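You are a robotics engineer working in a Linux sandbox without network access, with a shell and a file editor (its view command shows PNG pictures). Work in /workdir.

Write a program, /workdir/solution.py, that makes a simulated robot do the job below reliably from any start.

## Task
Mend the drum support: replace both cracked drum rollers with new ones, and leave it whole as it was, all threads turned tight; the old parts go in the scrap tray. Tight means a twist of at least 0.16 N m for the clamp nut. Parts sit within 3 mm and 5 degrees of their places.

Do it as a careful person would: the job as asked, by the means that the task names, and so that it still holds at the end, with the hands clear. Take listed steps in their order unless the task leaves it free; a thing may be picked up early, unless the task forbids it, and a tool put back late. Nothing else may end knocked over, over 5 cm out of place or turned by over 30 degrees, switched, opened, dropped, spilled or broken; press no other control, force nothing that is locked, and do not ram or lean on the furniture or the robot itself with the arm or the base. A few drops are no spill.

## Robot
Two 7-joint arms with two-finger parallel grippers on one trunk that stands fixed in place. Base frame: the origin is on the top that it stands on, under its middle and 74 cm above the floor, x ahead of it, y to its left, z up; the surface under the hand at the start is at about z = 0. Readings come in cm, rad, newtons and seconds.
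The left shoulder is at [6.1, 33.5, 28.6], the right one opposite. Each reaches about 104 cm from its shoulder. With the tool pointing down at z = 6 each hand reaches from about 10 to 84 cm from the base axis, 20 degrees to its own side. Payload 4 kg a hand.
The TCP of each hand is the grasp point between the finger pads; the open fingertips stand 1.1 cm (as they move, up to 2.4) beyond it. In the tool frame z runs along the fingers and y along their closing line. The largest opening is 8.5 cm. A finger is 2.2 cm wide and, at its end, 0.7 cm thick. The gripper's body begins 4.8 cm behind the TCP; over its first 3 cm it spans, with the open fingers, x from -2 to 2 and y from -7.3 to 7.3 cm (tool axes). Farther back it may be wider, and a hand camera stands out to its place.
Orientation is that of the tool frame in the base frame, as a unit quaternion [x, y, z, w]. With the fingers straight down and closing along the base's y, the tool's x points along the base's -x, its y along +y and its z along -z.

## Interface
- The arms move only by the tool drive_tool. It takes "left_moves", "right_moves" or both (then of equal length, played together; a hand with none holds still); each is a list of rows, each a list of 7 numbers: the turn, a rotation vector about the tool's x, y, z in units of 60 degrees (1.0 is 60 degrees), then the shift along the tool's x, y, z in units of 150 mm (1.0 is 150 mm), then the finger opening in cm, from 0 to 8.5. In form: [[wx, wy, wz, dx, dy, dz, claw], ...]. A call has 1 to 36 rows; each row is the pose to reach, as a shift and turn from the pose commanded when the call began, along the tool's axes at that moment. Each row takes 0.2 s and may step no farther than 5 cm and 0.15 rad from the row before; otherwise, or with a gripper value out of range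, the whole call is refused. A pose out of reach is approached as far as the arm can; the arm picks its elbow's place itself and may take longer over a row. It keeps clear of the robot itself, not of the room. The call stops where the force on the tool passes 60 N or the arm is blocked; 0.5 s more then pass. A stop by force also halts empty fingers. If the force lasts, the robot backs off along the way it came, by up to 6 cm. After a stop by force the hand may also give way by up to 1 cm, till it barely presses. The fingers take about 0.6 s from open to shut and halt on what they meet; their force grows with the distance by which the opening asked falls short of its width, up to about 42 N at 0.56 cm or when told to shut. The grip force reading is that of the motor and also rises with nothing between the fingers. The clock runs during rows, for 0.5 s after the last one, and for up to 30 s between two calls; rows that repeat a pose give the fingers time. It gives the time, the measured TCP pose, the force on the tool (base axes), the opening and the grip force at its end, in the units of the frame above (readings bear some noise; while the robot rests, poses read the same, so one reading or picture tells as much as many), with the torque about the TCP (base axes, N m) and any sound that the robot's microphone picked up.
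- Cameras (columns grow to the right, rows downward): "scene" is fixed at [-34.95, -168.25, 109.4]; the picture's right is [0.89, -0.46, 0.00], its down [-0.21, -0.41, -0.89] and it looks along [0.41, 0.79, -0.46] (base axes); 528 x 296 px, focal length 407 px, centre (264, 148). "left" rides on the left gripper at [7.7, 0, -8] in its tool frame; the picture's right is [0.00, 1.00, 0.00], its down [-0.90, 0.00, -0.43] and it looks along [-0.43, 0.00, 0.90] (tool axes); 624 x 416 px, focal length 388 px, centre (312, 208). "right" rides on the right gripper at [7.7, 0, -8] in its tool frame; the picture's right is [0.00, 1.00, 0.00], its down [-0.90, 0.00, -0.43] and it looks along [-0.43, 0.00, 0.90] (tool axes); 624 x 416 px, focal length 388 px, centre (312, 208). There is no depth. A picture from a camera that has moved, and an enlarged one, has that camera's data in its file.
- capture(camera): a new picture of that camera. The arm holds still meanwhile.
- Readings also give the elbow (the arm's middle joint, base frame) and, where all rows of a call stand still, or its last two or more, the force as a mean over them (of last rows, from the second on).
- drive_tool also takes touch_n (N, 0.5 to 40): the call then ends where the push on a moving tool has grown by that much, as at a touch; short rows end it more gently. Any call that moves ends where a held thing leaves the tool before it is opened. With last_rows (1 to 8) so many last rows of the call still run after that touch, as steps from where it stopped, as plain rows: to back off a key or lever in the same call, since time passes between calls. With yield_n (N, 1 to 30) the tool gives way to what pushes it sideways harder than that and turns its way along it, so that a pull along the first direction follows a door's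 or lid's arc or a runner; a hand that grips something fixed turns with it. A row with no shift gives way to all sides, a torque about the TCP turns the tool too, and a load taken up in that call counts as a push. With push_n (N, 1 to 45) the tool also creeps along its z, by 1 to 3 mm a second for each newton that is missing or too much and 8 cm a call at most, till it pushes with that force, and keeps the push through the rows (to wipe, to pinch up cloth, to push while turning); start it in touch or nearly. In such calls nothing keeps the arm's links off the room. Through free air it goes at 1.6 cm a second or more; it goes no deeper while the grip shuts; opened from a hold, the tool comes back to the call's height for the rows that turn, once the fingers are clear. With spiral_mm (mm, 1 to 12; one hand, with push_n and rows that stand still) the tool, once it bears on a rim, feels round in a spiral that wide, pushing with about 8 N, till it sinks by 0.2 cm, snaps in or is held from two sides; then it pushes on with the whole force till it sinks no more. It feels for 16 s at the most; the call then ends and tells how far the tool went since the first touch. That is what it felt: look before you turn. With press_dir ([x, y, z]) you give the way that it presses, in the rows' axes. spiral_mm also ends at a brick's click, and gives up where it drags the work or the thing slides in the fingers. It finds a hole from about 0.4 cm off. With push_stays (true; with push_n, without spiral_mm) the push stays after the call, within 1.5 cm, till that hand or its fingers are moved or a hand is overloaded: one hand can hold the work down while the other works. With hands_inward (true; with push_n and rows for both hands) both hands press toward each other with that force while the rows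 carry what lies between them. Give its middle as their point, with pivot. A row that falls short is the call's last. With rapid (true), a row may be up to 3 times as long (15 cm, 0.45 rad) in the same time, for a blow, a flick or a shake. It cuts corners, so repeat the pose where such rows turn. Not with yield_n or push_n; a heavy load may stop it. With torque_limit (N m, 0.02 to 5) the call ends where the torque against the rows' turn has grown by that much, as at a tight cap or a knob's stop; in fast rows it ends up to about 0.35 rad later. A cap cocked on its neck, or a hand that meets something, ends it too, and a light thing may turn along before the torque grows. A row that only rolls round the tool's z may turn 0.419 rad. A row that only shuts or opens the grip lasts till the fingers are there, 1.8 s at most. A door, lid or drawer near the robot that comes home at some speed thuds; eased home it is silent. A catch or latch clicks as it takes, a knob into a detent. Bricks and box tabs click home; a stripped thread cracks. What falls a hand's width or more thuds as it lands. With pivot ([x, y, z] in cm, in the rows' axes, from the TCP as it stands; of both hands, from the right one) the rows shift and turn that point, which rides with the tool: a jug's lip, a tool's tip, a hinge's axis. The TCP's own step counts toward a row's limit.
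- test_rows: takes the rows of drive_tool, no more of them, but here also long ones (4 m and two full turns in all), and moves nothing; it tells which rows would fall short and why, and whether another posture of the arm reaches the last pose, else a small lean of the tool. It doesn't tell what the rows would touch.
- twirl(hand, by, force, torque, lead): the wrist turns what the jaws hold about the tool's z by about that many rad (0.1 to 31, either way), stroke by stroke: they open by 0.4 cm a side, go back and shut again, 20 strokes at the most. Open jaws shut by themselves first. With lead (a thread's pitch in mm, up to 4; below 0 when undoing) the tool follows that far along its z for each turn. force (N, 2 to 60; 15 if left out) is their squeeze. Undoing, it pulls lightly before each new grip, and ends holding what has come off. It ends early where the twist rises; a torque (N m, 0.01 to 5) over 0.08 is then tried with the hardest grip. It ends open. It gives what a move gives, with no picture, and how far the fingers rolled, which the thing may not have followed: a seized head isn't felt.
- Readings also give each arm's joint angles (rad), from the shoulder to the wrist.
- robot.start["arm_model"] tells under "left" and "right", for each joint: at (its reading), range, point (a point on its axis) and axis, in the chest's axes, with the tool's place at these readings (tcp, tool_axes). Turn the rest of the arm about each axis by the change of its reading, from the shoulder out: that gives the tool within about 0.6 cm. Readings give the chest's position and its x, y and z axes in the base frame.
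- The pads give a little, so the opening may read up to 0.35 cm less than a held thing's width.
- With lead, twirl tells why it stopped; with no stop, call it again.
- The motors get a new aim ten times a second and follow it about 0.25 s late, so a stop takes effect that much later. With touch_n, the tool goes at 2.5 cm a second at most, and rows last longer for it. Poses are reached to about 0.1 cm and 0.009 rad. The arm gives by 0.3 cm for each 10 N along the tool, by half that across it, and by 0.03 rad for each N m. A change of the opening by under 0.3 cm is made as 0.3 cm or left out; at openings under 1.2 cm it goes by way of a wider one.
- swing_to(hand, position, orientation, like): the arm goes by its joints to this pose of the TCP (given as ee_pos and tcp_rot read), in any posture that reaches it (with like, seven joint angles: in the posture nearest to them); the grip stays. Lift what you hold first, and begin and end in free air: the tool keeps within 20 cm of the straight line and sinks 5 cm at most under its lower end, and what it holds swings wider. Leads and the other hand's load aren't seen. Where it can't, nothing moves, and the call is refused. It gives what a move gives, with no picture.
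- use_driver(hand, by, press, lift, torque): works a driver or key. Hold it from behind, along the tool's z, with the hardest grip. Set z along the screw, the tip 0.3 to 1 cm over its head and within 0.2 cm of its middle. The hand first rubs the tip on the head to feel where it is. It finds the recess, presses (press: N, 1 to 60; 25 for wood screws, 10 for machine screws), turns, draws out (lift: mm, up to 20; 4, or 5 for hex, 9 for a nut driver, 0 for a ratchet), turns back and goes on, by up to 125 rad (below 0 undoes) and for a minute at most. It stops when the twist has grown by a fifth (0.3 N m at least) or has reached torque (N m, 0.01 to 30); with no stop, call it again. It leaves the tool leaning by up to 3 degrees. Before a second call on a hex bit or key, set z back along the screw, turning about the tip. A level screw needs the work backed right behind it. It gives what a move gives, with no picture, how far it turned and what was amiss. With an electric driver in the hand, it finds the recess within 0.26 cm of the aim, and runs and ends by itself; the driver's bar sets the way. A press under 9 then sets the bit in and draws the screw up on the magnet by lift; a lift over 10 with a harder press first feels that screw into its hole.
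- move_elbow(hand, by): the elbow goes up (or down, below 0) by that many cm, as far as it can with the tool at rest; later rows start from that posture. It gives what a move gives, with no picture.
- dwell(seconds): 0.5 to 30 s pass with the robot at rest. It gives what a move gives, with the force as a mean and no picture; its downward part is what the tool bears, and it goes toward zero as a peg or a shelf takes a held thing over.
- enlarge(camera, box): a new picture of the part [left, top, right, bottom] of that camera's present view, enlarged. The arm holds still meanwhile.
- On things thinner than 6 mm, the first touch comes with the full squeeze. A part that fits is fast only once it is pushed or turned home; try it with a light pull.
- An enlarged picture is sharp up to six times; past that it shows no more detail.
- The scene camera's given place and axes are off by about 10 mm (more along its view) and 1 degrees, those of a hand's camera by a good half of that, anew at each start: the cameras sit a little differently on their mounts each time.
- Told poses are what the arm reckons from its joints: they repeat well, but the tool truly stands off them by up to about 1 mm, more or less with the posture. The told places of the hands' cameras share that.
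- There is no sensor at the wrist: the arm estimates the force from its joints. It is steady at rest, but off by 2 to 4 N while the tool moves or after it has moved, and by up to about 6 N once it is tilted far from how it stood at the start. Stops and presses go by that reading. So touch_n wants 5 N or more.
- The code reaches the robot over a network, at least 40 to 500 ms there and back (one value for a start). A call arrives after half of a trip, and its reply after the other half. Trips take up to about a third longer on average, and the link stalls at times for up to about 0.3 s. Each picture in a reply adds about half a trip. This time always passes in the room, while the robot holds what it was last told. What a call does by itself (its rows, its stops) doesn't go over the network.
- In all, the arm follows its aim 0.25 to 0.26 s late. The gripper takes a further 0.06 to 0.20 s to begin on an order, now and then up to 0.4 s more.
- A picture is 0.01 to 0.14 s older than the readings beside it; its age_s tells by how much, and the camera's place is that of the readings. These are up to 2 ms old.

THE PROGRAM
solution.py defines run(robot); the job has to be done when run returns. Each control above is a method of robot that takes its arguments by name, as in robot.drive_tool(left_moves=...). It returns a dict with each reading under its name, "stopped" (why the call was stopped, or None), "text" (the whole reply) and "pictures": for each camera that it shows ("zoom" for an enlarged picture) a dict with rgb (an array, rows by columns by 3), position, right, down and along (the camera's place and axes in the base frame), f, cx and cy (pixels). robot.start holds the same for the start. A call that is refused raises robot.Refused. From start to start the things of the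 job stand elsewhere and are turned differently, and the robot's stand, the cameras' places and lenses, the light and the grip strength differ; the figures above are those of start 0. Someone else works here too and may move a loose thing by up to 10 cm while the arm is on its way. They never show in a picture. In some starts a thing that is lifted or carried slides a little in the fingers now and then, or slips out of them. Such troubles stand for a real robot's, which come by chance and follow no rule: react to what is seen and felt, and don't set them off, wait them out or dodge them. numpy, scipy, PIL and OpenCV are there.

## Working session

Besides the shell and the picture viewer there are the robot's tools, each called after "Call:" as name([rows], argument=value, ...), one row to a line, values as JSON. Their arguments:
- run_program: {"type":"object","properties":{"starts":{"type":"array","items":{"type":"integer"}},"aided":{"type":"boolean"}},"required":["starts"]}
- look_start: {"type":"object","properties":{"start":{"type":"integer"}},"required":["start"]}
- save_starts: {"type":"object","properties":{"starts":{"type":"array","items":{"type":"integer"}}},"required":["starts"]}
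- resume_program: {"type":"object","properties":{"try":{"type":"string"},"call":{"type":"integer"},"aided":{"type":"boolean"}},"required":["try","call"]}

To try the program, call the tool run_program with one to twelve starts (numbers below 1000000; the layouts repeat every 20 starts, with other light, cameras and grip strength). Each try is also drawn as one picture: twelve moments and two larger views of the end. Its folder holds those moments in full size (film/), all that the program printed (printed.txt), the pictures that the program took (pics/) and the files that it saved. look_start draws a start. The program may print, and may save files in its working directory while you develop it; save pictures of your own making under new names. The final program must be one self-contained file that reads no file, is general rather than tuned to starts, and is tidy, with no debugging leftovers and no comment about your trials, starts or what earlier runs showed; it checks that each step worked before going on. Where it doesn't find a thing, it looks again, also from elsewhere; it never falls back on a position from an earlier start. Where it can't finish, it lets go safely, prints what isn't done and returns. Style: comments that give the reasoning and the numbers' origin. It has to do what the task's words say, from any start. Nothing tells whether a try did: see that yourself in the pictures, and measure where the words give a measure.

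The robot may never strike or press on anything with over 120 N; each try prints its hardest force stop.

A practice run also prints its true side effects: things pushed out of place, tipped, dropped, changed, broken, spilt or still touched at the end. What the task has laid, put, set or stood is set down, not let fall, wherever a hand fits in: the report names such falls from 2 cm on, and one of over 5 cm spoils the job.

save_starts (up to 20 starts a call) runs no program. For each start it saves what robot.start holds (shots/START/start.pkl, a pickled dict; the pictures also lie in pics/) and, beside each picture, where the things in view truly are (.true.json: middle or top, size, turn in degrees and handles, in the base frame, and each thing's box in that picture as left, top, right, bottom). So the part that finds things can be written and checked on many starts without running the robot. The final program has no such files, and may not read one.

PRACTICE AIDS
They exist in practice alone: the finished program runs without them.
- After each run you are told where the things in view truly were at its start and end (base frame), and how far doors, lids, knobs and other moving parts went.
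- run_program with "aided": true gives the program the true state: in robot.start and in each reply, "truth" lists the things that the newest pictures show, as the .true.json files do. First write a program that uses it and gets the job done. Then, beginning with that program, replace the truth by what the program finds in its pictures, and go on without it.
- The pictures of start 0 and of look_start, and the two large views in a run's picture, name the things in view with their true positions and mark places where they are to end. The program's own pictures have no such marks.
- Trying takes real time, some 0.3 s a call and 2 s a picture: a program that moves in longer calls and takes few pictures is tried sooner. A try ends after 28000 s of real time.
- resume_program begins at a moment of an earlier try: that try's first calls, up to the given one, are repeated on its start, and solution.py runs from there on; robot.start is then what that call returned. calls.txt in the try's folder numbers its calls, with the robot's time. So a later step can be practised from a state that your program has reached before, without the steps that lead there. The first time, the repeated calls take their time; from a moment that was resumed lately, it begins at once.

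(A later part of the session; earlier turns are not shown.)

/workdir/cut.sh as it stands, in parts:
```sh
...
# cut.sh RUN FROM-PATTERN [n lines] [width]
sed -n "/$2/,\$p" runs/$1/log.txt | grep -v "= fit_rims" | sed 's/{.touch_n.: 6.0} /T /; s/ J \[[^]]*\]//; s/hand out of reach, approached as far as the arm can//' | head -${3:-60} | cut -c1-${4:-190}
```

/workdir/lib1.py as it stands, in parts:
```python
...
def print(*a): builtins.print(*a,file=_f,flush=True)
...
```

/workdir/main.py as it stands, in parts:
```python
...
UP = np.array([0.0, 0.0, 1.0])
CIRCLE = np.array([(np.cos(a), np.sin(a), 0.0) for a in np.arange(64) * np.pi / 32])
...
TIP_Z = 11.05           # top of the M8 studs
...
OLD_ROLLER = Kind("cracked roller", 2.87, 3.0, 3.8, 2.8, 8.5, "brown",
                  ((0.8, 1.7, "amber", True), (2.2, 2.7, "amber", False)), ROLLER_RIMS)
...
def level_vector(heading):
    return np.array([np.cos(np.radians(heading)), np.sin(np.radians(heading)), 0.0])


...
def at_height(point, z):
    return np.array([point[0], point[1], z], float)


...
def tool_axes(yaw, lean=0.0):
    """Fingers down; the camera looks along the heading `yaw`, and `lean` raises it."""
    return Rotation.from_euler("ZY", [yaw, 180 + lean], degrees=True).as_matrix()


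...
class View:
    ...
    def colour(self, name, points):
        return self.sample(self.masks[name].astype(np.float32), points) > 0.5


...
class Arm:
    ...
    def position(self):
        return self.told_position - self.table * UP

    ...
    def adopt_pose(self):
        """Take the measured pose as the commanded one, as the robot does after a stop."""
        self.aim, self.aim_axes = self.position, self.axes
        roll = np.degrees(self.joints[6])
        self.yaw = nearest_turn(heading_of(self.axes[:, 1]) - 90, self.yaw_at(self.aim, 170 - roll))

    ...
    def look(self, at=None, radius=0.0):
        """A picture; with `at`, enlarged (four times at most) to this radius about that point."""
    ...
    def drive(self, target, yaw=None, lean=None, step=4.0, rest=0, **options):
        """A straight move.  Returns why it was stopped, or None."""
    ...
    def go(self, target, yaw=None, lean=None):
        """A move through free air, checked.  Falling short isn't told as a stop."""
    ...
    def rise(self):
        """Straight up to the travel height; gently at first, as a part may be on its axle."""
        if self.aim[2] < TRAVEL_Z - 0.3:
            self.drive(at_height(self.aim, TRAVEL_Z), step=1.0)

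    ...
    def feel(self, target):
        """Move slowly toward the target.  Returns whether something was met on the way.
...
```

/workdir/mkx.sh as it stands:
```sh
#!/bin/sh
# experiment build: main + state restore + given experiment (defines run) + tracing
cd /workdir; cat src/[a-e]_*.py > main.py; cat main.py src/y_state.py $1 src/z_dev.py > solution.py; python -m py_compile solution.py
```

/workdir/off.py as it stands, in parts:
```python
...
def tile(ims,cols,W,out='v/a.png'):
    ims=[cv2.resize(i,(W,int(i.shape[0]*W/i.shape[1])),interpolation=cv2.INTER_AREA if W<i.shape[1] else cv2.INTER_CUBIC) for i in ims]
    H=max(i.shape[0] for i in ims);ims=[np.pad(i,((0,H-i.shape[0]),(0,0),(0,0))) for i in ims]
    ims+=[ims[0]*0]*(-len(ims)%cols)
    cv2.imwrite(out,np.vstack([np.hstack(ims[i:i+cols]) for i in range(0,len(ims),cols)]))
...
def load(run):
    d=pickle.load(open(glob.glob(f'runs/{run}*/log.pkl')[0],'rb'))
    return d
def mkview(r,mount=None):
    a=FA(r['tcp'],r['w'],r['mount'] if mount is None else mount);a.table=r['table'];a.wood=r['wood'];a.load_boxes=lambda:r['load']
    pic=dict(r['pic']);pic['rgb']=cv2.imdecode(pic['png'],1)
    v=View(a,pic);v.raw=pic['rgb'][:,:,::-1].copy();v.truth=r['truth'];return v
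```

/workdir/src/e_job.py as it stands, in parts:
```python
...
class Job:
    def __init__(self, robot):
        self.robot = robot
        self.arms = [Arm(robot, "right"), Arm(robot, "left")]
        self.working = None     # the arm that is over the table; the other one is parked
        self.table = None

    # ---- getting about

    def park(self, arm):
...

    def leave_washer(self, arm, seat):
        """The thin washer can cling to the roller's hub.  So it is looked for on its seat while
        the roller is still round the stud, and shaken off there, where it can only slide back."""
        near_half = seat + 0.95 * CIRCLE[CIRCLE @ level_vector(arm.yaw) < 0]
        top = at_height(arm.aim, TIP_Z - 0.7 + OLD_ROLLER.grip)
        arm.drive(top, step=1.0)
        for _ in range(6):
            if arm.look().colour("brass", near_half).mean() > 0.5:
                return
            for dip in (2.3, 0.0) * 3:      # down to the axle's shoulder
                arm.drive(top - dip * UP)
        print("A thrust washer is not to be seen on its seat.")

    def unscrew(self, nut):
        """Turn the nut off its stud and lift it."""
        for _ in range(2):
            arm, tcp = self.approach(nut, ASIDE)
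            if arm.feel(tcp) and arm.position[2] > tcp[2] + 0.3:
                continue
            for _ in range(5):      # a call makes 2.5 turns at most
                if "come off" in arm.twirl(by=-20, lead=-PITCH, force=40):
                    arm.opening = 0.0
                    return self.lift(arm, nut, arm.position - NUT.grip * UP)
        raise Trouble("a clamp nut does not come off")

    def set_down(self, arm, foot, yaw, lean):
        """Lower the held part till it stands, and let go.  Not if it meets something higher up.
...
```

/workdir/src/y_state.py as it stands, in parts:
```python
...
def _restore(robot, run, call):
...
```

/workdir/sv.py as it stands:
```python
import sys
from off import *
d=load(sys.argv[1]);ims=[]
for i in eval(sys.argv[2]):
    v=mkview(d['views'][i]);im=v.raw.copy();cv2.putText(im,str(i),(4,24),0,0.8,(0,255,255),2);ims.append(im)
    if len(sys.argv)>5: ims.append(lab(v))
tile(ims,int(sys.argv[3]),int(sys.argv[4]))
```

Call:
resume_program(try="024_start24", call=168, aided=true)

```text
start 24: the program ran to its end; ended at 804 s after 13 calls; force stops 0; side effects: dr worn1 is still touched; picture: runs/030_start24/film.png
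truly, at the start (base frame, cm): tie bar middle [60.0, 0.0, 8.6], turned -90.0 degrees; drum roller middle [45.4, 30.0, 1.5], turned 24.0 degrees; axle spacer middle [60.0, 10.0, 7.5], turned -90.0 degrees; drum roller middle [70.3, 24.6, 1.5], turned 116.0 degrees; axle spacer middle [60.0, -10.0, 7.5], turned -90.0 degrees; clamp nut middle [60.0, 10.0, 9.9], turned -90.0 degrees; clamp nut middle [60.0, -10.0, 9.9], turned -90.0 degrees; cracked drum roller middle [60.0, 10.0, 5.3], turned -90.0 degrees; cracked drum roller middle [60.0, -10.0, 5.3], turned -90.0 degrees; scrap top [60.0, -29.0, 0.4], turned -90.0 degrees; scrap tray middle [60.0, -29.0, 1.5], turned -90.0 degrees
truly, at the end (base frame, cm): tie bar middle [45.4, 0.0, 0.5], turned -90.0 degrees; drum roller middle [45.4, 30.0, 1.5], turned 24.0 degrees; thrust washer middle [60.0, -10.0, 10.2], turned -90.0 degrees; drum roller middle [70.3, 24.6, 1.5], turned 116.0 degrees; cracked drum roller middle [60.0, 10.0, 5.3], turned -90.0 degrees; cracked drum roller middle [60.0, -10.0, 11.8], turned -90.0 degrees; scrap top [60.0, -29.0, 0.4], turned -90.0 degrees; scrap tray middle [60.0, -29.0, 1.5], turned -90.0 degrees; leaflet middle [91.5, -3.5, 13.3], turned -101.0 degrees
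```

```bash
cd /workdir && r=$(ls runs | tail -1); echo $r; sed 's/ J \[[^]]*\]//; s/{.touch_n.: 6.0} /T /' runs/$r/log.txt | cut -c1-200; rm -f v/a.png; python sv.py $r "range(6)" 2 620
```

```text
030_start24
#1 drive l  t 786.7 p [38.0, 4.91, 30.1] F [-2.1, 0.1, 0.7] w 8.5 
#2 drive l  t 792.4 p [44.99, -5.99, 20.12] F [-1.3, -0.6, 0.8] w 8.5 
#3 drive l  t 793.6 p [46.94, -6.5, 12.34] F [-1.9, -0.4, 0.7] w 8.5 
#4 V0
#5 V1
#6 drive r  t 795.4 p [59.98, -10.03, 10.21] F [-1.0, -0.4, 0.1] w 5.77 
#7 V2
#8 drive r  t 800.2 p [60.19, -9.8, 11.43] F [-3.9, -9.1, -7.9] w 5.77 
#9 V3
#10 drive r  t 803.1 p [60.21, -9.79, 12.58] F [-3.9, -8.8, -6.0] w 5.77 
#11 V4
#12 drive r  t 804.3 p [59.97, -10.05, 13.22] F [0.1, -0.5, -2.2] w 5.77 
#13 V5
```

View /workdir/v/a.png

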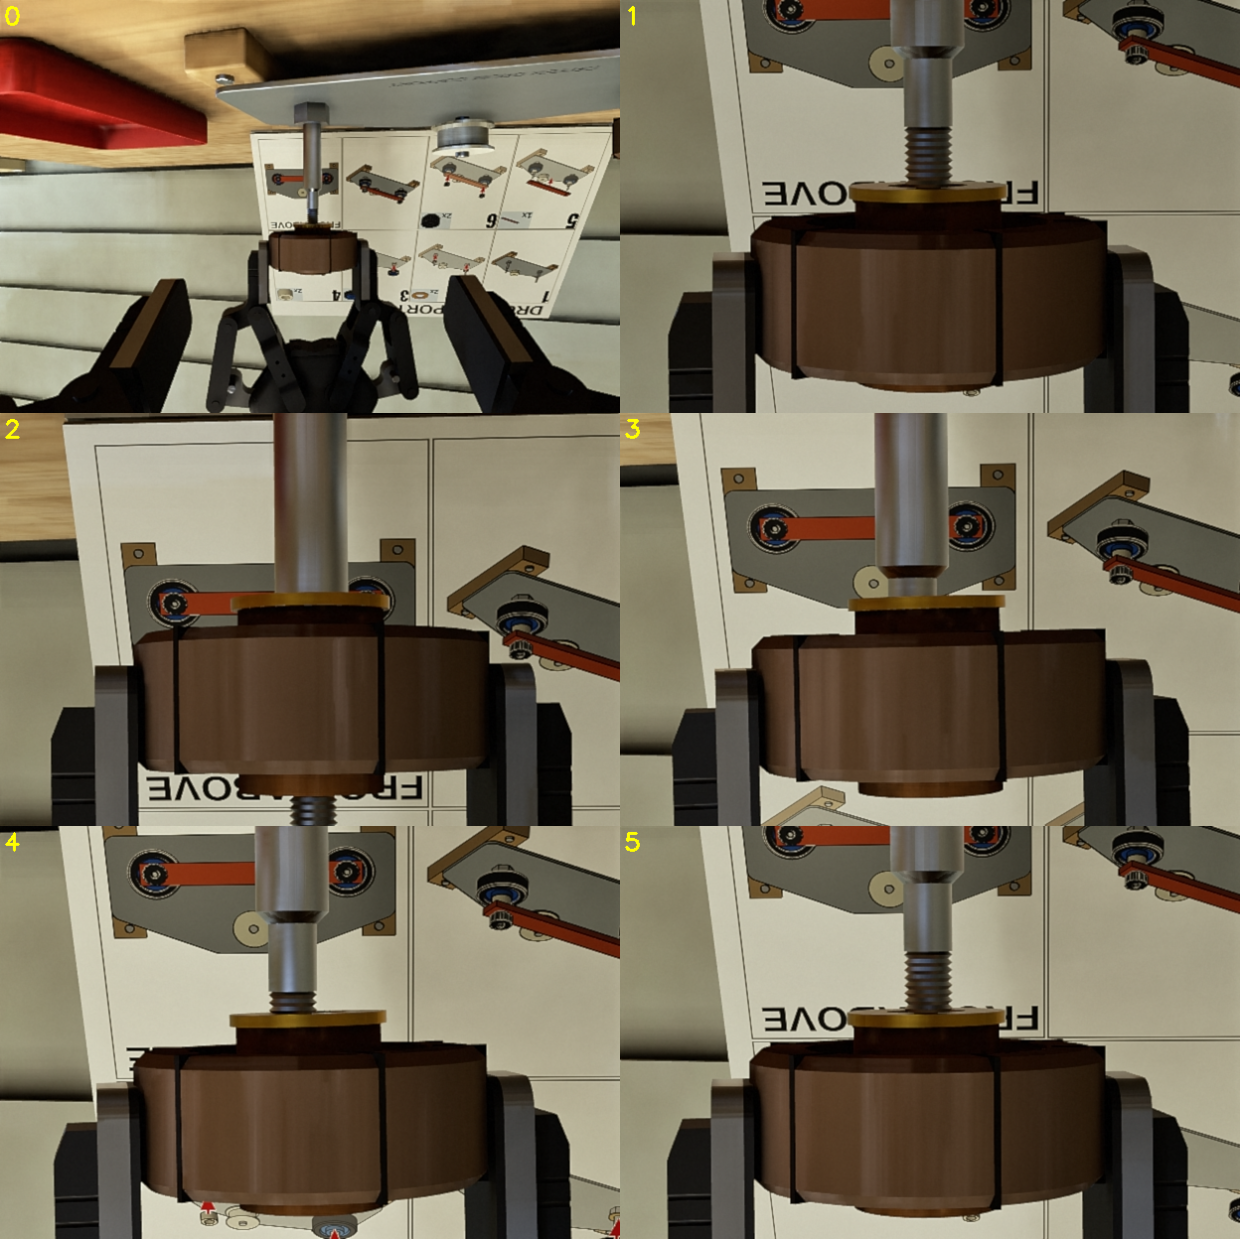

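```bash
cd /workdir && cat > x4.py <<'EOF'
MODE = 'a'
def run(robot):
    job, done = _restore(robot, '024_start24', 168)
    arm = job.arms[0]; arm.opening = 0.0
    seat = at_height(arm.studs[0], 3.8)
    top = at_height(arm.aim, TIP_Z - 0.7 + OLD_ROLLER.grip)
    def check(what):
        arm.go(top)
        near_half = seat + 0.95 * CIRCLE[CIRCLE @ level_vector(arm.yaw) < 0]
        b = arm.look().colour("brass", near_half).mean()
        print(what, 'brass', b, arm.width)
        return b > 0.5 or arm.width < 3
    def play(path):
        if arm.play([(p, arm.aim_axes) for p in path]): arm.adopt_pose()
    for way in (1, -1, 1, -1):
        side = way * level_vector(arm.yaw + 90)
        if MODE == 'a':
            play([top + 0.8 * side - d * UP for d in np.arange(0, 3.2, 0.2)])
            print(arm.reply['right_force'], arm.position)
            play([top - 3 * UP, top, top])
        if MODE == 'b':
            arm.feel(at_height(top, 6.0)); arm.drive(arm.aim, rest=4, push_n=40); print(arm.reply['right_force'], arm.position)
            arm.drive(top, step=1)
        if MODE == 'c':
            play([top - d * UP for d in (1, 2, 3, 3)] + [top + 2.2 * side - d * UP for d in np.arange(3, 0.5, -0.2)])
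            print(arm.reply['right_force'], arm.position)
            play([top, top])
        if check(f'{MODE} {way}'): return
EOF
./mkx.sh x4.py
```

```text
(no output)
```

Call:
resume_program(try="024_start24", call=168)

```text
start 24: the program ran to its end; ended at 807 s after 16 calls; force stops 0; side effects: dr worn1 is still touched; picture: runs/031_start24/film.png
truly, at the start (base frame, cm): tie bar middle [60.0, 0.0, 8.6], turned -90.0 degrees; drum roller middle [45.4, 30.0, 1.5], turned 24.0 degrees; axle spacer middle [60.0, 10.0, 7.5], turned -90.0 degrees; drum roller middle [70.3, 24.6, 1.5], turned 116.0 degrees; axle spacer middle [60.0, -10.0, 7.5], turned -90.0 degrees; clamp nut middle [60.0, 10.0, 9.9], turned -90.0 degrees; clamp nut middle [60.0, -10.0, 9.9], turned -90.0 degrees; cracked drum roller middle [60.0, 10.0, 5.3], turned -90.0 degrees; cracked drum roller middle [60.0, -10.0, 5.3], turned -90.0 degrees; scrap top [60.0, -29.0, 0.4], turned -90.0 degrees; scrap tray middle [60.0, -29.0, 1.5], turned -90.0 degrees
truly, at the end (base frame, cm): tie bar middle [45.4, 0.0, 0.5], turned -90.0 degrees; drum roller middle [45.4, 30.0, 1.5], turned 24.0 degrees; drum roller middle [70.3, 24.6, 1.5], turned 116.0 degrees; cracked drum roller middle [60.0, 10.0, 5.3], turned -90.0 degrees; cracked drum roller middle [60.0, -10.1, 11.8], turned -91.0 degrees; scrap top [60.0, -29.0, 0.4], turned -90.0 degrees; scrap tray middle [60.0, -29.0, 1.5], turned -90.0 degrees; leaflet middle [91.5, -3.5, 13.3], turned -101.0 degrees
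[-13.9, -13.0, 32.7] [60.21 -9.8  12.13]
a 1 brass 0.0 5.77
[0.0, 4.7, 10.2] [ 59.8  -10.23  10.94]
a -1 brass 0.0 5.77
[-12.5, -14.9, 34.0] [60.24 -9.8  12.09]
a 1 brass 0.0 5.77
[1.0, 4.6, 8.9] [ 59.82 -10.25  10.92]
a -1 brass 0.0 5.77
```

```bash
cd /workdir && sed -i "s/^MODE = .*/MODE = 'b'/" x4.py && ./mkx.sh x4.py
```

```text
(no output)
```

Call:
resume_program(try="024_start24", call=168)

```text
start 24: the program ran to its end; ended at 825 s after 23 calls; force stops 0; side effects: dr worn1 is still touched; picture: runs/032_start24/film.png
truly, at the start (base frame, cm): tie bar middle [60.0, 0.0, 8.6], turned -90.0 degrees; drum roller middle [45.4, 30.0, 1.5], turned 24.0 degrees; axle spacer middle [60.0, 10.0, 7.5], turned -90.0 degrees; drum roller middle [70.3, 24.6, 1.5], turned 116.0 degrees; axle spacer middle [60.0, -10.0, 7.5], turned -90.0 degrees; clamp nut middle [60.0, 10.0, 9.9], turned -90.0 degrees; clamp nut middle [60.0, -10.0, 9.9], turned -90.0 degrees; cracked drum roller middle [60.0, 10.0, 5.3], turned -90.0 degrees; cracked drum roller middle [60.0, -10.0, 5.3], turned -90.0 degrees; scrap top [60.0, -29.0, 0.4], turned -90.0 degrees; scrap tray middle [60.0, -29.0, 1.5], turned -90.0 degrees
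truly, at the end (base frame, cm): tie bar middle [45.4, 0.0, 0.5], turned -90.0 degrees; drum roller middle [45.4, 30.0, 1.5], turned 24.0 degrees; drum roller middle [70.3, 24.6, 1.5], turned 116.0 degrees; cracked drum roller middle [60.0, 10.0, 5.3], turned -90.0 degrees; cracked drum roller middle [59.9, -10.0, 12.3], turned -91.0 degrees; scrap top [60.0, -29.0, 0.4], turned -90.0 degrees; scrap tray middle [60.0, -29.0, 1.5], turned -90.0 degrees; leaflet middle [91.5, -3.5, 13.3], turned -101.0 degrees
[-11.1, -7.8, 36.9] [ 60.1  -10.03   6.41]
b 1 brass 0.0 5.77
[-11.2, -7.9, 38.4] [ 60.12 -10.01   6.28]
b -1 brass 0.0 5.77
[-10.2, -8.6, 38.1] [ 60.11 -10.02   6.22]
b 1 brass 0.0 5.77
[-10.5, -7.9, 41.3] [60.05 -9.98  6.24]
b -1 brass 0.0 5.77
```

```bash
cd /workdir && sed -i "s/^MODE = .*/MODE = 'c'/" x4.py && ./mkx.sh x4.py
```

```text
(no output)
```

Call:
resume_program(try="024_start24", call=168)

```text
start 24: the program ran to its end; ended at 807 s after 16 calls; force stops 0; side effects: dr worn1 is still touched; picture: runs/033_start24/film.png
truly, at the start (base frame, cm): tie bar middle [60.0, 0.0, 8.6], turned -90.0 degrees; drum roller middle [45.4, 30.0, 1.5], turned 24.0 degrees; axle spacer middle [60.0, 10.0, 7.5], turned -90.0 degrees; drum roller middle [70.3, 24.6, 1.5], turned 116.0 degrees; axle spacer middle [60.0, -10.0, 7.5], turned -90.0 degrees; clamp nut middle [60.0, 10.0, 9.9], turned -90.0 degrees; clamp nut middle [60.0, -10.0, 9.9], turned -90.0 degrees; cracked drum roller middle [60.0, 10.0, 5.3], turned -90.0 degrees; cracked drum roller middle [60.0, -10.0, 5.3], turned -90.0 degrees; scrap top [60.0, -29.0, 0.4], turned -90.0 degrees; scrap tray middle [60.0, -29.0, 1.5], turned -90.0 degrees
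truly, at the end (base frame, cm): tie bar middle [45.4, 0.0, 0.5], turned -90.0 degrees; drum roller middle [45.4, 30.0, 1.5], turned 24.0 degrees; drum roller middle [70.3, 24.6, 1.5], turned 116.0 degrees; cracked drum roller middle [60.0, 10.0, 5.3], turned -90.0 degrees; cracked drum roller middle [59.9, -10.1, 11.7], turned -91.0 degrees; scrap top [60.0, -29.0, 0.4], turned -90.0 degrees; scrap tray middle [60.0, -29.0, 1.5], turned -90.0 degrees; leaflet middle [91.5, -3.5, 13.3], turned -101.0 degrees
[-15.4, -25.8, -6.1] [60.23 -9.79 11.72]
c 1 brass 0.0 5.77
[18.5, 24.3, -20.7] [ 59.79 -10.27  11.65]
c -1 brass 0.0 5.77
[-12.9, -22.9, -16.1] [60.15 -9.87 10.36]
c 1 brass 0.0 5.77
[17.3, 24.0, -21.1] [ 59.75 -10.26  11.73]
c -1 brass 0.0 5.77
```

```bash
cd /workdir && cat > x4.py <<'EOF'
MODE = 'd'
def run(robot):
    job, done = _restore(robot, '024_start24', 168)
    arm = job.arms[0]; arm.opening = 0.0
    seat = at_height(arm.studs[0], 3.8)
    top = at_height(arm.aim, TIP_Z - 0.7 + OLD_ROLLER.grip)
    def check(what):
        arm.go(top)
        near_half = seat + 0.95 * CIRCLE[CIRCLE @ level_vector(arm.yaw) < 0]
        b = arm.look().colour("brass", near_half).mean()
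        print(what, 'brass', b, arm.width)
        return b > 0.5 or arm.width < 3
    def play(path):
        if arm.play(path): arm.adopt_pose()
    for way in (1, -1, 1, -1):
        axes = tool_axes(arm.yaw, 6 * way); flat = tool_axes(arm.yaw)
        side = -1.5 * way * level_vector(arm.yaw)
        at = lambda z: at_height(top, z) - 2.9 * axes[:, 2]
        play([(top - 1 * UP, flat), (at(8.9), axes), (at(8.7), axes)] + [(at(z) + side, axes) for z in np.arange(8.7, 10.6, 0.1)])
        print(arm.reply['right_force'], arm.position)
        play([(at(10.2), axes), (top, flat), (top, flat)])
        if check(f'{MODE} {way}'): return
EOF
./mkx.sh x4.py
```

```text
(no output)
```

Call:
resume_program(try="024_start24", call=168)

```text
start 24: the program ran to its end; ended at 813 s after 16 calls; force stops 0; side effects: dr worn1 is still touched; picture: runs/034_start24/film.png
truly, at the start (base frame, cm): tie bar middle [60.0, 0.0, 8.6], turned -90.0 degrees; drum roller middle [45.4, 30.0, 1.5], turned 24.0 degrees; axle spacer middle [60.0, 10.0, 7.5], turned -90.0 degrees; drum roller middle [70.3, 24.6, 1.5], turned 116.0 degrees; axle spacer middle [60.0, -10.0, 7.5], turned -90.0 degrees; clamp nut middle [60.0, 10.0, 9.9], turned -90.0 degrees; clamp nut middle [60.0, -10.0, 9.9], turned -90.0 degrees; cracked drum roller middle [60.0, 10.0, 5.3], turned -90.0 degrees; cracked drum roller middle [60.0, -10.0, 5.3], turned -90.0 degrees; scrap top [60.0, -29.0, 0.4], turned -90.0 degrees; scrap tray middle [60.0, -29.0, 1.5], turned -90.0 degrees
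truly, at the end (base frame, cm): tie bar middle [45.4, 0.0, 0.5], turned -90.0 degrees; drum roller middle [45.4, 30.0, 1.5], turned 24.0 degrees; thrust washer middle [60.0, -10.0, 7.6], turned -138.0 degrees; drum roller middle [70.3, 24.6, 1.5], turned 116.0 degrees; cracked drum roller middle [60.0, 10.0, 5.3], turned -90.0 degrees; cracked drum roller middle [60.0, -10.0, 11.8], turned -94.0 degrees; scrap top [60.0, -29.0, 0.4], turned -90.0 degrees; scrap tray middle [60.0, -29.0, 1.5], turned -90.0 degrees; leaflet middle [91.5, -3.5, 13.3], turned -101.0 degrees
[19.2, -0.2, -12.9] [ 59.78 -10.1   12.95]
d 1 brass 0.0 5.77
[-15.1, 3.1, -9.7] [ 60.18 -10.05  12.68]
d -1 brass 0.0 5.77
[15.5, -2.0, -7.1] [ 59.78 -10.07  13.37]
d 1 brass 0.0 5.77
[-12.5, 4.2, -8.4] [60.21 -9.99 12.71]
d -1 brass 0.0 5.73
```

```bash
cd /workdir && cat > x4.py <<'EOF'
MODE = 'd'
def run(robot):
    job, done = _restore(robot, '024_start24', 168)
    arm, eye = job.arms; arm.opening = 0.0; eye.opening = 8.5
    seat = at_height(arm.studs[0], 3.8)
    top = at_height(arm.aim, TIP_Z - 0.7 + OLD_ROLLER.grip)
    eye.go(np.array([38, 5, 30.0]), -20, -30)
    eye.go(np.array([45, -6, 20.0]), -15, -65)
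    eye.go(np.array([47, -6.5, 12.3]), -15, -65)
    def peek():
        eye.look(at_height(seat, 8), 4.5)
    def check(what):
        arm.go(top)
        near_half = seat + 0.95 * CIRCLE[CIRCLE @ level_vector(arm.yaw) < 0]
        b = arm.look().colour("brass", near_half).mean()
        print(what, 'brass', b, arm.width)
        return b > 0.5 or arm.width < 3
    def play(path):
        if arm.play(path): arm.adopt_pose()
    for way in (1, -1, 1, -1):
        axes = tool_axes(arm.yaw, 6 * way); flat = tool_axes(arm.yaw)
        side = -1.5 * way * level_vector(arm.yaw)
        at = lambda z: at_height(top, z) - 2.9 * axes[:, 2]
        play([(top - 1 * UP, flat), (at(8.9), axes), (at(8.7), axes)] + [(at(z) + side, axes) for z in np.arange(8.7, 10.6, 0.1)])
        print(arm.reply['right_force'], arm.position); peek()
        play([(at(10.2), axes), (top, flat), (top, flat)]); peek()
        if check(f'{MODE} {way}'): return
EOF
./mkx.sh x4.py
```

```text
(no output)
```

Call:
resume_program(try="024_start24", call=168)

```text
start 24: the program ran to its end; ended at 825 s after 27 calls; force stops 0; side effects: dr worn1 is still touched; picture: runs/035_start24/film.png
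truly, at the start (base frame, cm): tie bar middle [60.0, 0.0, 8.6], turned -90.0 degrees; drum roller middle [45.4, 30.0, 1.5], turned 24.0 degrees; axle spacer middle [60.0, 10.0, 7.5], turned -90.0 degrees; drum roller middle [70.3, 24.6, 1.5], turned 116.0 degrees; axle spacer middle [60.0, -10.0, 7.5], turned -90.0 degrees; clamp nut middle [60.0, 10.0, 9.9], turned -90.0 degrees; clamp nut middle [60.0, -10.0, 9.9], turned -90.0 degrees; cracked drum roller middle [60.0, 10.0, 5.3], turned -90.0 degrees; cracked drum roller middle [60.0, -10.0, 5.3], turned -90.0 degrees; scrap top [60.0, -29.0, 0.4], turned -90.0 degrees; scrap tray middle [60.0, -29.0, 1.5], turned -90.0 degrees
truly, at the end (base frame, cm): tie bar middle [45.4, 0.0, 0.5], turned -90.0 degrees; drum roller middle [45.4, 30.0, 1.5], turned 24.0 degrees; thrust washer middle [60.1, -10.0, 7.6], turned -70.0 degrees; drum roller middle [70.3, 24.6, 1.5], turned 116.0 degrees; cracked drum roller middle [59.9, -10.0, 11.7], turned -93.0 degrees; scrap top [60.0, -29.0, 0.4], turned -90.0 degrees; scrap tray middle [60.0, -29.0, 1.5], turned -90.0 degrees; leaflet middle [91.5, -3.5, 13.3], turned -101.0 degrees
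[21.0, -1.5, -12.7] [ 59.82 -10.07  12.94]
d 1 brass 0.0 5.77
[-13.1, 3.2, -8.2] [ 60.18 -10.04  12.84]
d -1 brass 0.0 5.77
[20.1, -0.2, -15.0] [ 59.79 -10.06  12.77]
d 1 brass 0.0 5.77
[-11.4, 4.7, -10.6] [60.19 -9.99 12.65]
d -1 brass 0.0 5.77
```

```bash
cd /workdir && r=$(ls runs | tail -1); rm -f v/a.png; python - <<EOF
from off import *
d=load('$r')
ims=[mkview(v).raw[::-1,::-1][:,130:490].copy() for v in d['views'] if v['side']=='left']
tile(ims,4,300)
EOF
```

```text
(no output)
```

View /workdir/v/a.png

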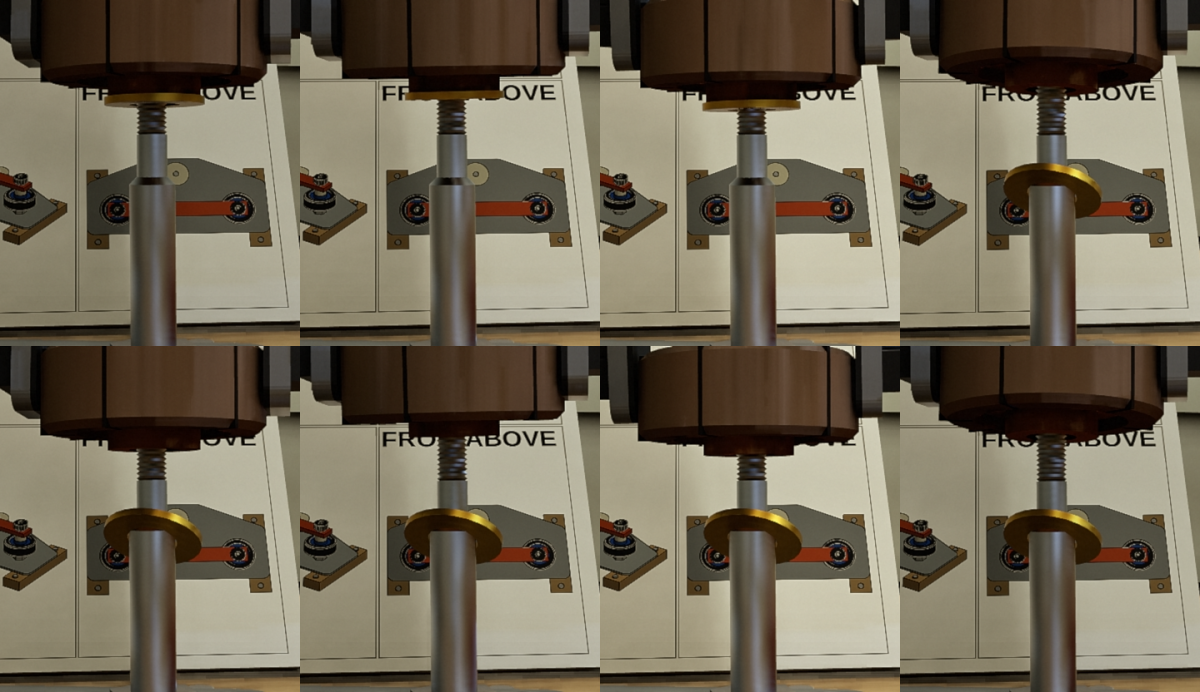

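```bash
cd /workdir && python - <<'EOF'
s=open('src/e_job.py').read()
old=s[s.index("    def leave_washer(self"):s.index("    def unscrew(self")]
new='''    def leave_washer(self, arm, seat):
        """The thin washer can cling to the roller's hub.  So it is looked for on its seat while
        the roller is still round the stud, and stripped off there, where it can only slide back."""
        near_half = seat + 0.95 * CIRCLE[CIRCLE @ level_vector(arm.yaw) < 0]

        def pose(z, lean=0.0, press=0.0):       # with the roller's foot at this height
            axes = tool_axes(arm.yaw, lean)
            foot = at_height(seat, z) + press * at_height(axes[:, 2], 0) / np.sin(np.radians(6))
            return foot - OLD_ROLLER.grip * axes[:, 2], axes

        top, _ = pose(TIP_Z - 0.7)
        for lean in (0, 0, *(6, -6) * 5, None):
            arm.drive(top, step=1.0)
            if arm.look().colour("brass", near_half).mean() > 0.5:
                return
            if lean is None:
                self.doubts.append("a thrust washer was not to be seen on its seat")
                return
            # Leaning, only the washer rubs up the thin stud; 1.5 sideways presses it with 15 N.
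            rub = [pose(z, lean, 1.5) for z in np.arange(8.7, 10.6, 0.1)] if lean else []
            # Then down onto the axle, as a washer may hang askew on its shoulder.
            dip = [pose(z) for z in (10.2, 10.2, 9, 8, 7, 6.5, 6.5, 8.5, 10.3)]
            if arm.play([pose(9.3), pose(8.7, lean), *rub, pose(10.2, lean), *dip]):
                arm.adopt_pose()

'''
s=s.replace(old,new)
s=s.replace("""        self.table = None

    # ---- getting about""","""        self.table = None
        self.doubts = []        # what may be amiss, though the job went on

    # ---- getting about""")
open('src/e_job.py','w').write(s)
EOF
cat > x3.py <<'EOF'

def run(robot):
    job, done = _restore(robot, '024_start24', 168)
    arm = job.arms[0]; arm.opening = 0.0
    job.leave_washer(arm, at_height(arm.studs[0], 3.8))
    print(job.doubts)
    arm.rise(); arm.look()
EOF
./mkx.sh x3.py
```

```text
(no output)
```

Call:
resume_program(try="024_start24", call=168)

```text
start 24: the simulator could not run this start; take another
```

```bash
cd /workdir && r=$(ls runs | tail -1); sed 's/ J \[[^]]*\]//; s/{.touch_n.: 6.0} /T /' runs/$r/log.txt | grep -v "V[0-9]" | cut -c1-150
```

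```text
> leave_washer  right [59.99, -10.05, 3.8]
 #1 drive r  t 783.9 p [59.96, -10.06, 13.2] F [-0.3, -0.6, -1.8] w 5.77 
 BRASS 0.0 [93. 86. 74.] yellower [-0.3  -0.27 -0.23]
 #3 drive r  t 787.1 p [60.06, -10.13, 13.22] F [-0.3, -0.4, -1.4] w 5.77 
 #4 drive r  t 788.0 p [60.04, -10.1, 13.18] F [-0.3, -0.9, -1.0] w 5.77 
 BRASS 0.0 [97. 89. 76.] yellower [-0.31 -0.27 -0.22]
 #6 drive r  t 791.2 p [60.05, -10.1, 13.12] F [0.8, -0.4, -0.8] w 5.77 
 #7 drive r  t 792.0 p [60.06, -10.07, 13.22] F [0.3, 0.1, -0.8] w 5.77 
 BRASS 0.0 [87. 79. 67.] yellower [-0.3  -0.27 -0.24]
 #9 drive r  t 799.2 p [60.01, -10.09, 13.1] F [-0.8, -0.2, -0.4] w 5.77 
 #10 drive r  t 800.0 p [59.99, -10.08, 13.19] F [-0.3, -0.9, -0.2] w 5.77 
 BRASS 0.0 [87. 81. 70.] yellower [-0.3  -0.28 -0.23]
 #12 drive r  t 807.2 p [60.0, -10.13, 13.2] F [0.9, -0.2, -1.7] w 5.77 
 #13 drive r  t 808.0 p [59.97, -10.04, 13.22] F [0.8, -1.0, -2.0] w 5.77 
 BRASS 0.0 [90. 82. 70.] yellower [-0.3  -0.27 -0.24]
 #15 drive r  t 815.2 p [60.05, -10.09, 13.13] F [0.0, -0.9, -2.3] w 5.77 
 #16 drive r  t 816.0 p [60.06, -10.06, 13.22] F [0.8, -1.2, -1.6] w 5.77 
 BRASS 0.0 [90. 82. 70.] yellower [-0.3  -0.27 -0.23]
 #18 drive r  t 823.4 p [60.02, -10.1, 13.21] F [0.7, -0.2, -0.3] w 5.77 
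 #19 drive r  t 824.2 p [60.02, -10.1, 13.17] F [0.7, -0.1, -0.4] w 5.77 
 BRASS 0.0 [87. 79. 69.] yellower [-0.3  -0.28 -0.23]
 #21 drive r  t 831.4 p [60.01, -10.08, 13.23] F [-0.1, -1.5, -1.4] w 5.69 
 #22 drive r  t 832.2 p [60.02, -10.09, 13.18] F [-0.7, -1.5, -1.0] w 5.69 
 BRASS 0.0 [84. 77. 65.] yellower [-0.31 -0.28 -0.23]
 #24 drive r  t 839.5 p [60.01, -10.05, 13.17] F [0.6, -0.4, -1.5] w 5.69 
 #25 drive r  t 840.3 p [59.99, -10.1, 13.26] F [0.1, -1.5, -1.0] w 5.69 
 BRASS 0.0 [87. 79. 68.] yellower [-0.3  -0.27 -0.24]
 #27 drive r  t 847.5 p [59.97, -10.07, 13.16] F [0.6, -0.4, -0.5] w 5.69 
 #28 drive r  t 848.3 p [59.98, -10.07, 13.24] F [0.4, -0.7, -0.4] w 5.69 
 BRASS 0.0 [93. 86. 74.] yellower [-0.3  -0.27 -0.23]
 #30 drive r  t 855.5 p [60.02, -10.09, 13.24] F [-0.2, -1.1, -2.4] w 5.69 
 #31 drive r  t 856.3 p [60.03, -10.09, 13.19] F [-0.4, -1.2, -2.3] w 5.69 
 BRASS 0.0 [86. 79. 68.] yellower [-0.3  -0.28 -0.24]
 #33 drive r  t 863.6 p [59.99, -10.12, 13.22] F [0.4, -1.5, -2.1] w 5.69 
 #34 drive r  t 864.4 p [60.0, -10.11, 13.17] F [0.4, -1.4, -1.9] w 5.69 
 BRASS 0.0 [96. 87. 74.] yellower [-0.3  -0.27 -0.23]
 #36 drive r  t 871.6 p [60.0, -10.09, 13.17] F [0.3, -1.8, -1.6] w 5.69 
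 #37 drive r  t 872.4 p [60.04, -10.09, 13.23] F [1.6, -1.1, -2.5] w 5.69 
 BRASS 1.0 [101.  60.   5.] yellower [1.4  1.54 1.74]
#39 drive r  t 873.6 p [59.98, -10.04, 15.1] F [-0.4, -1.7, -1.7] w 5.69 
```

```bash
cd /workdir && cat > x4.py <<'EOF'
MODE = 'e'
def run(robot):
    job, done = _restore(robot, '024_start24', 168)
    arm = job.arms[0]; arm.opening = 0.0
    seat = at_height(arm.studs[0], 3.8)
    near_half = seat + 0.95 * CIRCLE[CIRCLE @ level_vector(arm.yaw) < 0]
    def pose(z, lean=0.0, press=0.0, turn=0.0):
        axes = tool_axes(arm.yaw + turn, lean)
        foot = at_height(seat, z) - press * np.sign(lean) * level_vector(arm.yaw + turn)
        return foot - OLD_ROLLER.grip * axes[:, 2], axes
    def play(path):
        if arm.play(path): arm.adopt_pose()
    for k, lean in enumerate((6, -6) * 4):
        if MODE == 'e':
            play([pose(9.8), pose(9.8, lean)] + [pose(9.8, lean, p) for p in (1.5, 1.5, -0.5) * 10] + [pose(9.8, lean)])
        if MODE == 'f':
            turns = [*range(0, 80, 8), *range(80, -1, -8)]
            play([pose(9.8), pose(9.8, lean)] + [pose(9.8, lean, 1.5, -t) for t in turns] + [pose(9.8, lean)])
        play([pose(z) for z in (10.2, 10.2, 9, 8, 7, 6.5, 6.5, 8.5, 10.3, 10.3)])
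        b = arm.look().colour("brass", near_half).mean()
        print(MODE, k, b, arm.width)
        if b > 0.5 or arm.width < 3: return
EOF
./mkx.sh x4.py
```

```text
(no output)
```

Call:
resume_program(try="024_start24", call=168)

```text
start 24: the program ran to its end; ended at 863 s after 24 calls; force stops 0; side effects: dr worn1 is still touched; picture: runs/037_start24/film.png
truly, at the start (base frame, cm): tie bar middle [60.0, 0.0, 8.6], turned -90.0 degrees; drum roller middle [45.4, 30.0, 1.5], turned 24.0 degrees; axle spacer middle [60.0, 10.0, 7.5], turned -90.0 degrees; drum roller middle [70.3, 24.6, 1.5], turned 116.0 degrees; axle spacer middle [60.0, -10.0, 7.5], turned -90.0 degrees; clamp nut middle [60.0, 10.0, 9.9], turned -90.0 degrees; clamp nut middle [60.0, -10.0, 9.9], turned -90.0 degrees; cracked drum roller middle [60.0, 10.0, 5.3], turned -90.0 degrees; cracked drum roller middle [60.0, -10.0, 5.3], turned -90.0 degrees; scrap top [60.0, -29.0, 0.4], turned -90.0 degrees; scrap tray middle [60.0, -29.0, 1.5], turned -90.0 degrees
truly, at the end (base frame, cm): tie bar middle [45.4, 0.0, 0.5], turned -90.0 degrees; drum roller middle [45.4, 30.0, 1.5], turned 24.0 degrees; axle spacer middle [38.9, 17.0, 0.7], turned -94.0 degrees; drum roller middle [70.3, 24.6, 1.5], turned 116.0 degrees; clamp nut middle [46.5, 19.9, 0.8], turned 123.0 degrees; cracked drum roller middle [60.0, 10.0, 5.3], turned -90.0 degrees; cracked drum roller middle [60.0, -10.1, 12.0], turned -98.0 degrees; scrap top [60.0, -29.0, 0.4], turned -90.0 degrees; scrap tray middle [60.0, -29.0, 1.5], turned -90.0 degrees; leaflet middle [91.5, -3.5, 13.3], turned -101.0 degrees
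e 0 0.0 5.77
e 1 0.0 5.77
e 2 0.0 5.77
e 3 0.0 5.73
e 4 0.0 5.66
e 5 0.0 5.66
e 6 0.0 5.66
e 7 0.0 5.66
```

```bash
cd /workdir && sed -i "s/^MODE = .*/MODE = 'f'/" x4.py && ./mkx.sh x4.py
```

```text
(no output)
```

Call:
resume_program(try="024_start24", call=168)

```text
start 24: the program ran to its end; ended at 849 s after 24 calls; force stops 0; side effects: dr worn1 is still touched; picture: runs/038_start24/film.png
truly, at the start (base frame, cm): tie bar middle [60.0, 0.0, 8.6], turned -90.0 degrees; drum roller middle [45.4, 30.0, 1.5], turned 24.0 degrees; axle spacer middle [60.0, 10.0, 7.5], turned -90.0 degrees; drum roller middle [70.3, 24.6, 1.5], turned 116.0 degrees; axle spacer middle [60.0, -10.0, 7.5], turned -90.0 degrees; clamp nut middle [60.0, 10.0, 9.9], turned -90.0 degrees; clamp nut middle [60.0, -10.0, 9.9], turned -90.0 degrees; cracked drum roller middle [60.0, 10.0, 5.3], turned -90.0 degrees; cracked drum roller middle [60.0, -10.0, 5.3], turned -90.0 degrees; scrap top [60.0, -29.0, 0.4], turned -90.0 degrees; scrap tray middle [60.0, -29.0, 1.5], turned -90.0 degrees
truly, at the end (base frame, cm): tie bar middle [45.4, 0.0, 0.5], turned -90.0 degrees; drum roller middle [45.4, 30.0, 1.5], turned 24.0 degrees; drum roller middle [70.3, 24.6, 1.5], turned 116.0 degrees; cracked drum roller middle [60.0, 10.0, 5.3], turned -90.0 degrees; cracked drum roller middle [60.0, -10.1, 11.7], turned -97.0 degrees; scrap top [60.0, -29.0, 0.4], turned -90.0 degrees; scrap tray middle [60.0, -29.0, 1.5], turned -90.0 degrees; leaflet middle [91.5, -3.5, 13.3], turned -101.0 degrees
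f 0 0.0 5.77
f 1 0.0 5.77
f 2 0.0 5.77
f 3 0.0 5.73
f 4 0.0 5.69
f 5 0.0 5.69
f 6 0.0 5.69
f 7 0.0 5.69
```

```bash
cd /workdir && cat > x4.py <<'EOF'
PRESS = 2.0
def run(robot):
    job, done = _restore(robot, '024_start24', 168)
    arm = job.arms[0]; arm.opening = 0.0
    seat = at_height(arm.studs[0], 3.8)
    near_half = seat + 0.95 * CIRCLE[CIRCLE @ level_vector(arm.yaw) < 0]
    def pose(z, roll=0.0, press=0.0):
        axes = tool_axes(arm.yaw) @ Rotation.from_euler('x', roll, degrees=True).as_matrix()
        foot = at_height(seat, z) + press * at_height(axes[:, 2], 0) / np.sin(np.radians(7))
        return foot - OLD_ROLLER.grip * axes[:, 2], axes
    def play(path):
        if arm.play(path): arm.adopt_pose()
    for k, roll in enumerate((7, -7) * 4):
        play([pose(9.3), pose(8.6, roll)] + [pose(z, roll, PRESS) for z in np.arange(8.6, 10.9, 0.1)])
        print(arm.reply['right_force'], arm.position.round(2))
        play([pose(10.0, roll)] + [pose(z) for z in (10.2, 10.2, 9, 8, 7, 6.5, 6.5, 8.5, 10.3, 10.3)])
        b = arm.look().colour("brass", near_half).mean()
        print(k, b, arm.width)
        if b > 0.5 or arm.width < 3: return
EOF
./mkx.sh x4.py
```

```text
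(no output)
```

Call:
resume_program(try="024_start24", call=168)

```text
start 24: the program ran to its end; ended at 801 s after 6 calls; force stops 0; side effects: dr worn1 is still touched; picture: runs/039_start24/film.png
truly, at the start (base frame, cm): tie bar middle [60.0, 0.0, 8.6], turned -90.0 degrees; drum roller middle [45.4, 30.0, 1.5], turned 24.0 degrees; axle spacer middle [60.0, 10.0, 7.5], turned -90.0 degrees; drum roller middle [70.3, 24.6, 1.5], turned 116.0 degrees; axle spacer middle [60.0, -10.0, 7.5], turned -90.0 degrees; clamp nut middle [60.0, 10.0, 9.9], turned -90.0 degrees; clamp nut middle [60.0, -10.0, 9.9], turned -90.0 degrees; cracked drum roller middle [60.0, 10.0, 5.3], turned -90.0 degrees; cracked drum roller middle [60.0, -10.0, 5.3], turned -90.0 degrees; scrap top [60.0, -29.0, 0.4], turned -90.0 degrees; scrap tray middle [60.0, -29.0, 1.5], turned -90.0 degrees
truly, at the end (base frame, cm): tie bar middle [45.4, 0.0, 0.5], turned -90.0 degrees; drum roller middle [45.4, 30.0, 1.5], turned 24.0 degrees; thrust washer middle [60.0, -10.0, 3.7], turned -89.0 degrees; drum roller middle [70.3, 24.6, 1.5], turned 116.0 degrees; cracked drum roller middle [60.0, 10.0, 5.3], turned -90.0 degrees; cracked drum roller middle [60.0, -10.1, 11.8], turned -90.0 degrees; scrap top [60.0, -29.0, 0.4], turned -90.0 degrees; scrap tray middle [60.0, -29.0, 1.5], turned -90.0 degrees; leaflet middle [91.5, -3.5, 13.3], turned -101.0 degrees
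[12.9, 19.4, -20.1] [ 59.81 -10.04  12.79]
0 0.0 5.77
[-12.5, -20.7, -13.0] [ 60.15 -10.03  12.31]
1 1.0 5.77
```

```bash
cd /workdir && python - <<'EOF'
s=open('src/e_job.py').read()
old=s[s.index("    def leave_washer(self"):s.index("    def unscrew(self")]
new='''    def leave_washer(self, arm, seat):
        """The thin washer can cling to the roller's hub.  So it is looked for on its seat while
        the roller is still round the stud, and stripped off there, where it can only slide back."""
        near_half = seat + 0.95 * CIRCLE[CIRCLE @ level_vector(arm.yaw) < 0]

        def pose(z, side=0, press=0.0):
            """With the roller's foot at this height, swung toward one finger and pressed on."""
            axes = tool_axes(arm.yaw) @ Rotation.from_euler("x", -7 * side, degrees=True).as_matrix()
            foot = at_height(seat, z) + press * side * level_vector(arm.yaw + 90)
            return foot - OLD_ROLLER.grip * axes[:, 2], axes

        for side in (0, *(1, -1) * 10):
            arm.drive(pose(TIP_Z - 0.7)[0], step=1.0)
            if arm.look().colour("brass", near_half).mean() > 0.5:
                return
            # Aslant, only the washer rubs up the thin stud; 2 cm of give press it with 23 N.
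            rub = [pose(z, side, 2.0) for z in np.arange(8.6, 10.9, 0.1) if side]
            # Then down onto the thick axle, as the washer may hang askew on its shoulder.
            dip = [pose(z) for z in (10.2, 10.2, 9, 8, 7, 6.5, 6.5)]
            if arm.play([pose(9.3), pose(8.6, side), *rub, pose(10, side), *dip]):
                arm.adopt_pose()
        self.doubts.append("a thrust washer was not to be seen on its seat")

'''
s=s.replace(old,new)
open('src/e_job.py','w').write(s)
EOF
python - <<'EOF'
exec(open('/workdir/src/a_head.py').read())
ax=tool_axes(30) @ Rotation.from_euler("x", -7, degrees=True).as_matrix()
print(ax[:,2], level_vector(120))
EOF
./mkx.sh x3.py
```

```text
[-0.06093467  0.10554195 -0.99254615] [-0.5        0.8660254  0.       ]
```

Call:
resume_program(try="024_start24", call=168)

```text
start 24: the program ran to its end; ended at 808 s after 13 calls; force stops 0; side effects: dr worn1 is still touched; picture: runs/040_start24/film.png
truly, at the start (base frame, cm): tie bar middle [60.0, 0.0, 8.6], turned -90.0 degrees; drum roller middle [45.4, 30.0, 1.5], turned 24.0 degrees; axle spacer middle [60.0, 10.0, 7.5], turned -90.0 degrees; drum roller middle [70.3, 24.6, 1.5], turned 116.0 degrees; axle spacer middle [60.0, -10.0, 7.5], turned -90.0 degrees; clamp nut middle [60.0, 10.0, 9.9], turned -90.0 degrees; clamp nut middle [60.0, -10.0, 9.9], turned -90.0 degrees; cracked drum roller middle [60.0, 10.0, 5.3], turned -90.0 degrees; cracked drum roller middle [60.0, -10.0, 5.3], turned -90.0 degrees; scrap top [60.0, -29.0, 0.4], turned -90.0 degrees; scrap tray middle [60.0, -29.0, 1.5], turned -90.0 degrees
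truly, at the end (base frame, cm): tie bar middle [45.4, 0.0, 0.5], turned -90.0 degrees; drum roller middle [45.4, 30.0, 1.5], turned 24.0 degrees; thrust washer middle [60.0, -10.0, 3.7], turned -106.0 degrees; drum roller middle [70.3, 24.6, 1.5], turned 116.0 degrees; cracked drum roller middle [60.0, 10.0, 5.3], turned -90.0 degrees; cracked drum roller middle [60.0, -10.0, 13.6], turned -91.0 degrees; scrap top [60.0, -29.0, 0.4], turned -90.0 degrees; scrap tray middle [60.0, -29.0, 1.5], turned -90.0 degrees; leaflet middle [91.5, -3.5, 13.3], turned -101.0 degrees
[]
```

```bash
cd /workdir && r=$(ls runs | tail -1); sed 's/ J \[[^]]*\]//; s/{.touch_n.: 6.0} /T /' runs/$r/log.txt | grep -v "V[0-9]" | cut -c1-150
```

```text
> leave_washer  right [59.99, -10.05, 3.8]
 #1 drive r  t 783.9 p [59.96, -10.06, 13.2] F [-0.3, -0.6, -1.8] w 5.77 
 BRASS 0.0 [93. 86. 74.] yellower [-0.3  -0.27 -0.23]
 #3 drive r  t 786.7 p [60.02, -10.08, 9.32] F [-1.1, -0.4, -0.5] w 5.77 
 #4 drive r  t 788.1 p [60.01, -10.05, 13.3] F [0.1, -0.9, -2.2] w 5.77 
 BRASS 0.0 [98. 91. 78.] yellower [-0.29 -0.27 -0.23]
 #6 drive r  t 795.8 p [60.01, -10.08, 9.35] F [0.2, -0.8, 0.1] w 5.77 
 #7 drive r  t 797.2 p [60.0, -10.09, 13.25] F [0.1, -1.5, -1.8] w 5.77 
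 BRASS 0.0 [91. 82. 70.] yellower [-0.3  -0.27 -0.23]
 #9 drive r  t 804.8 p [60.0, -10.06, 9.37] F [-1.2, -0.5, 0.4] w 5.77 
 #10 drive r  t 806.2 p [60.04, -10.08, 13.26] F [-1.2, -0.3, -2.0] w 5.77 
 BRASS 1.0 [103.  62.   6.] yellower [1.41 1.49 1.66]
#12 drive r  t 807.4 p [60.07, -10.07, 15.05] F [0.8, -1.5, -2.0] w 5.77 
```

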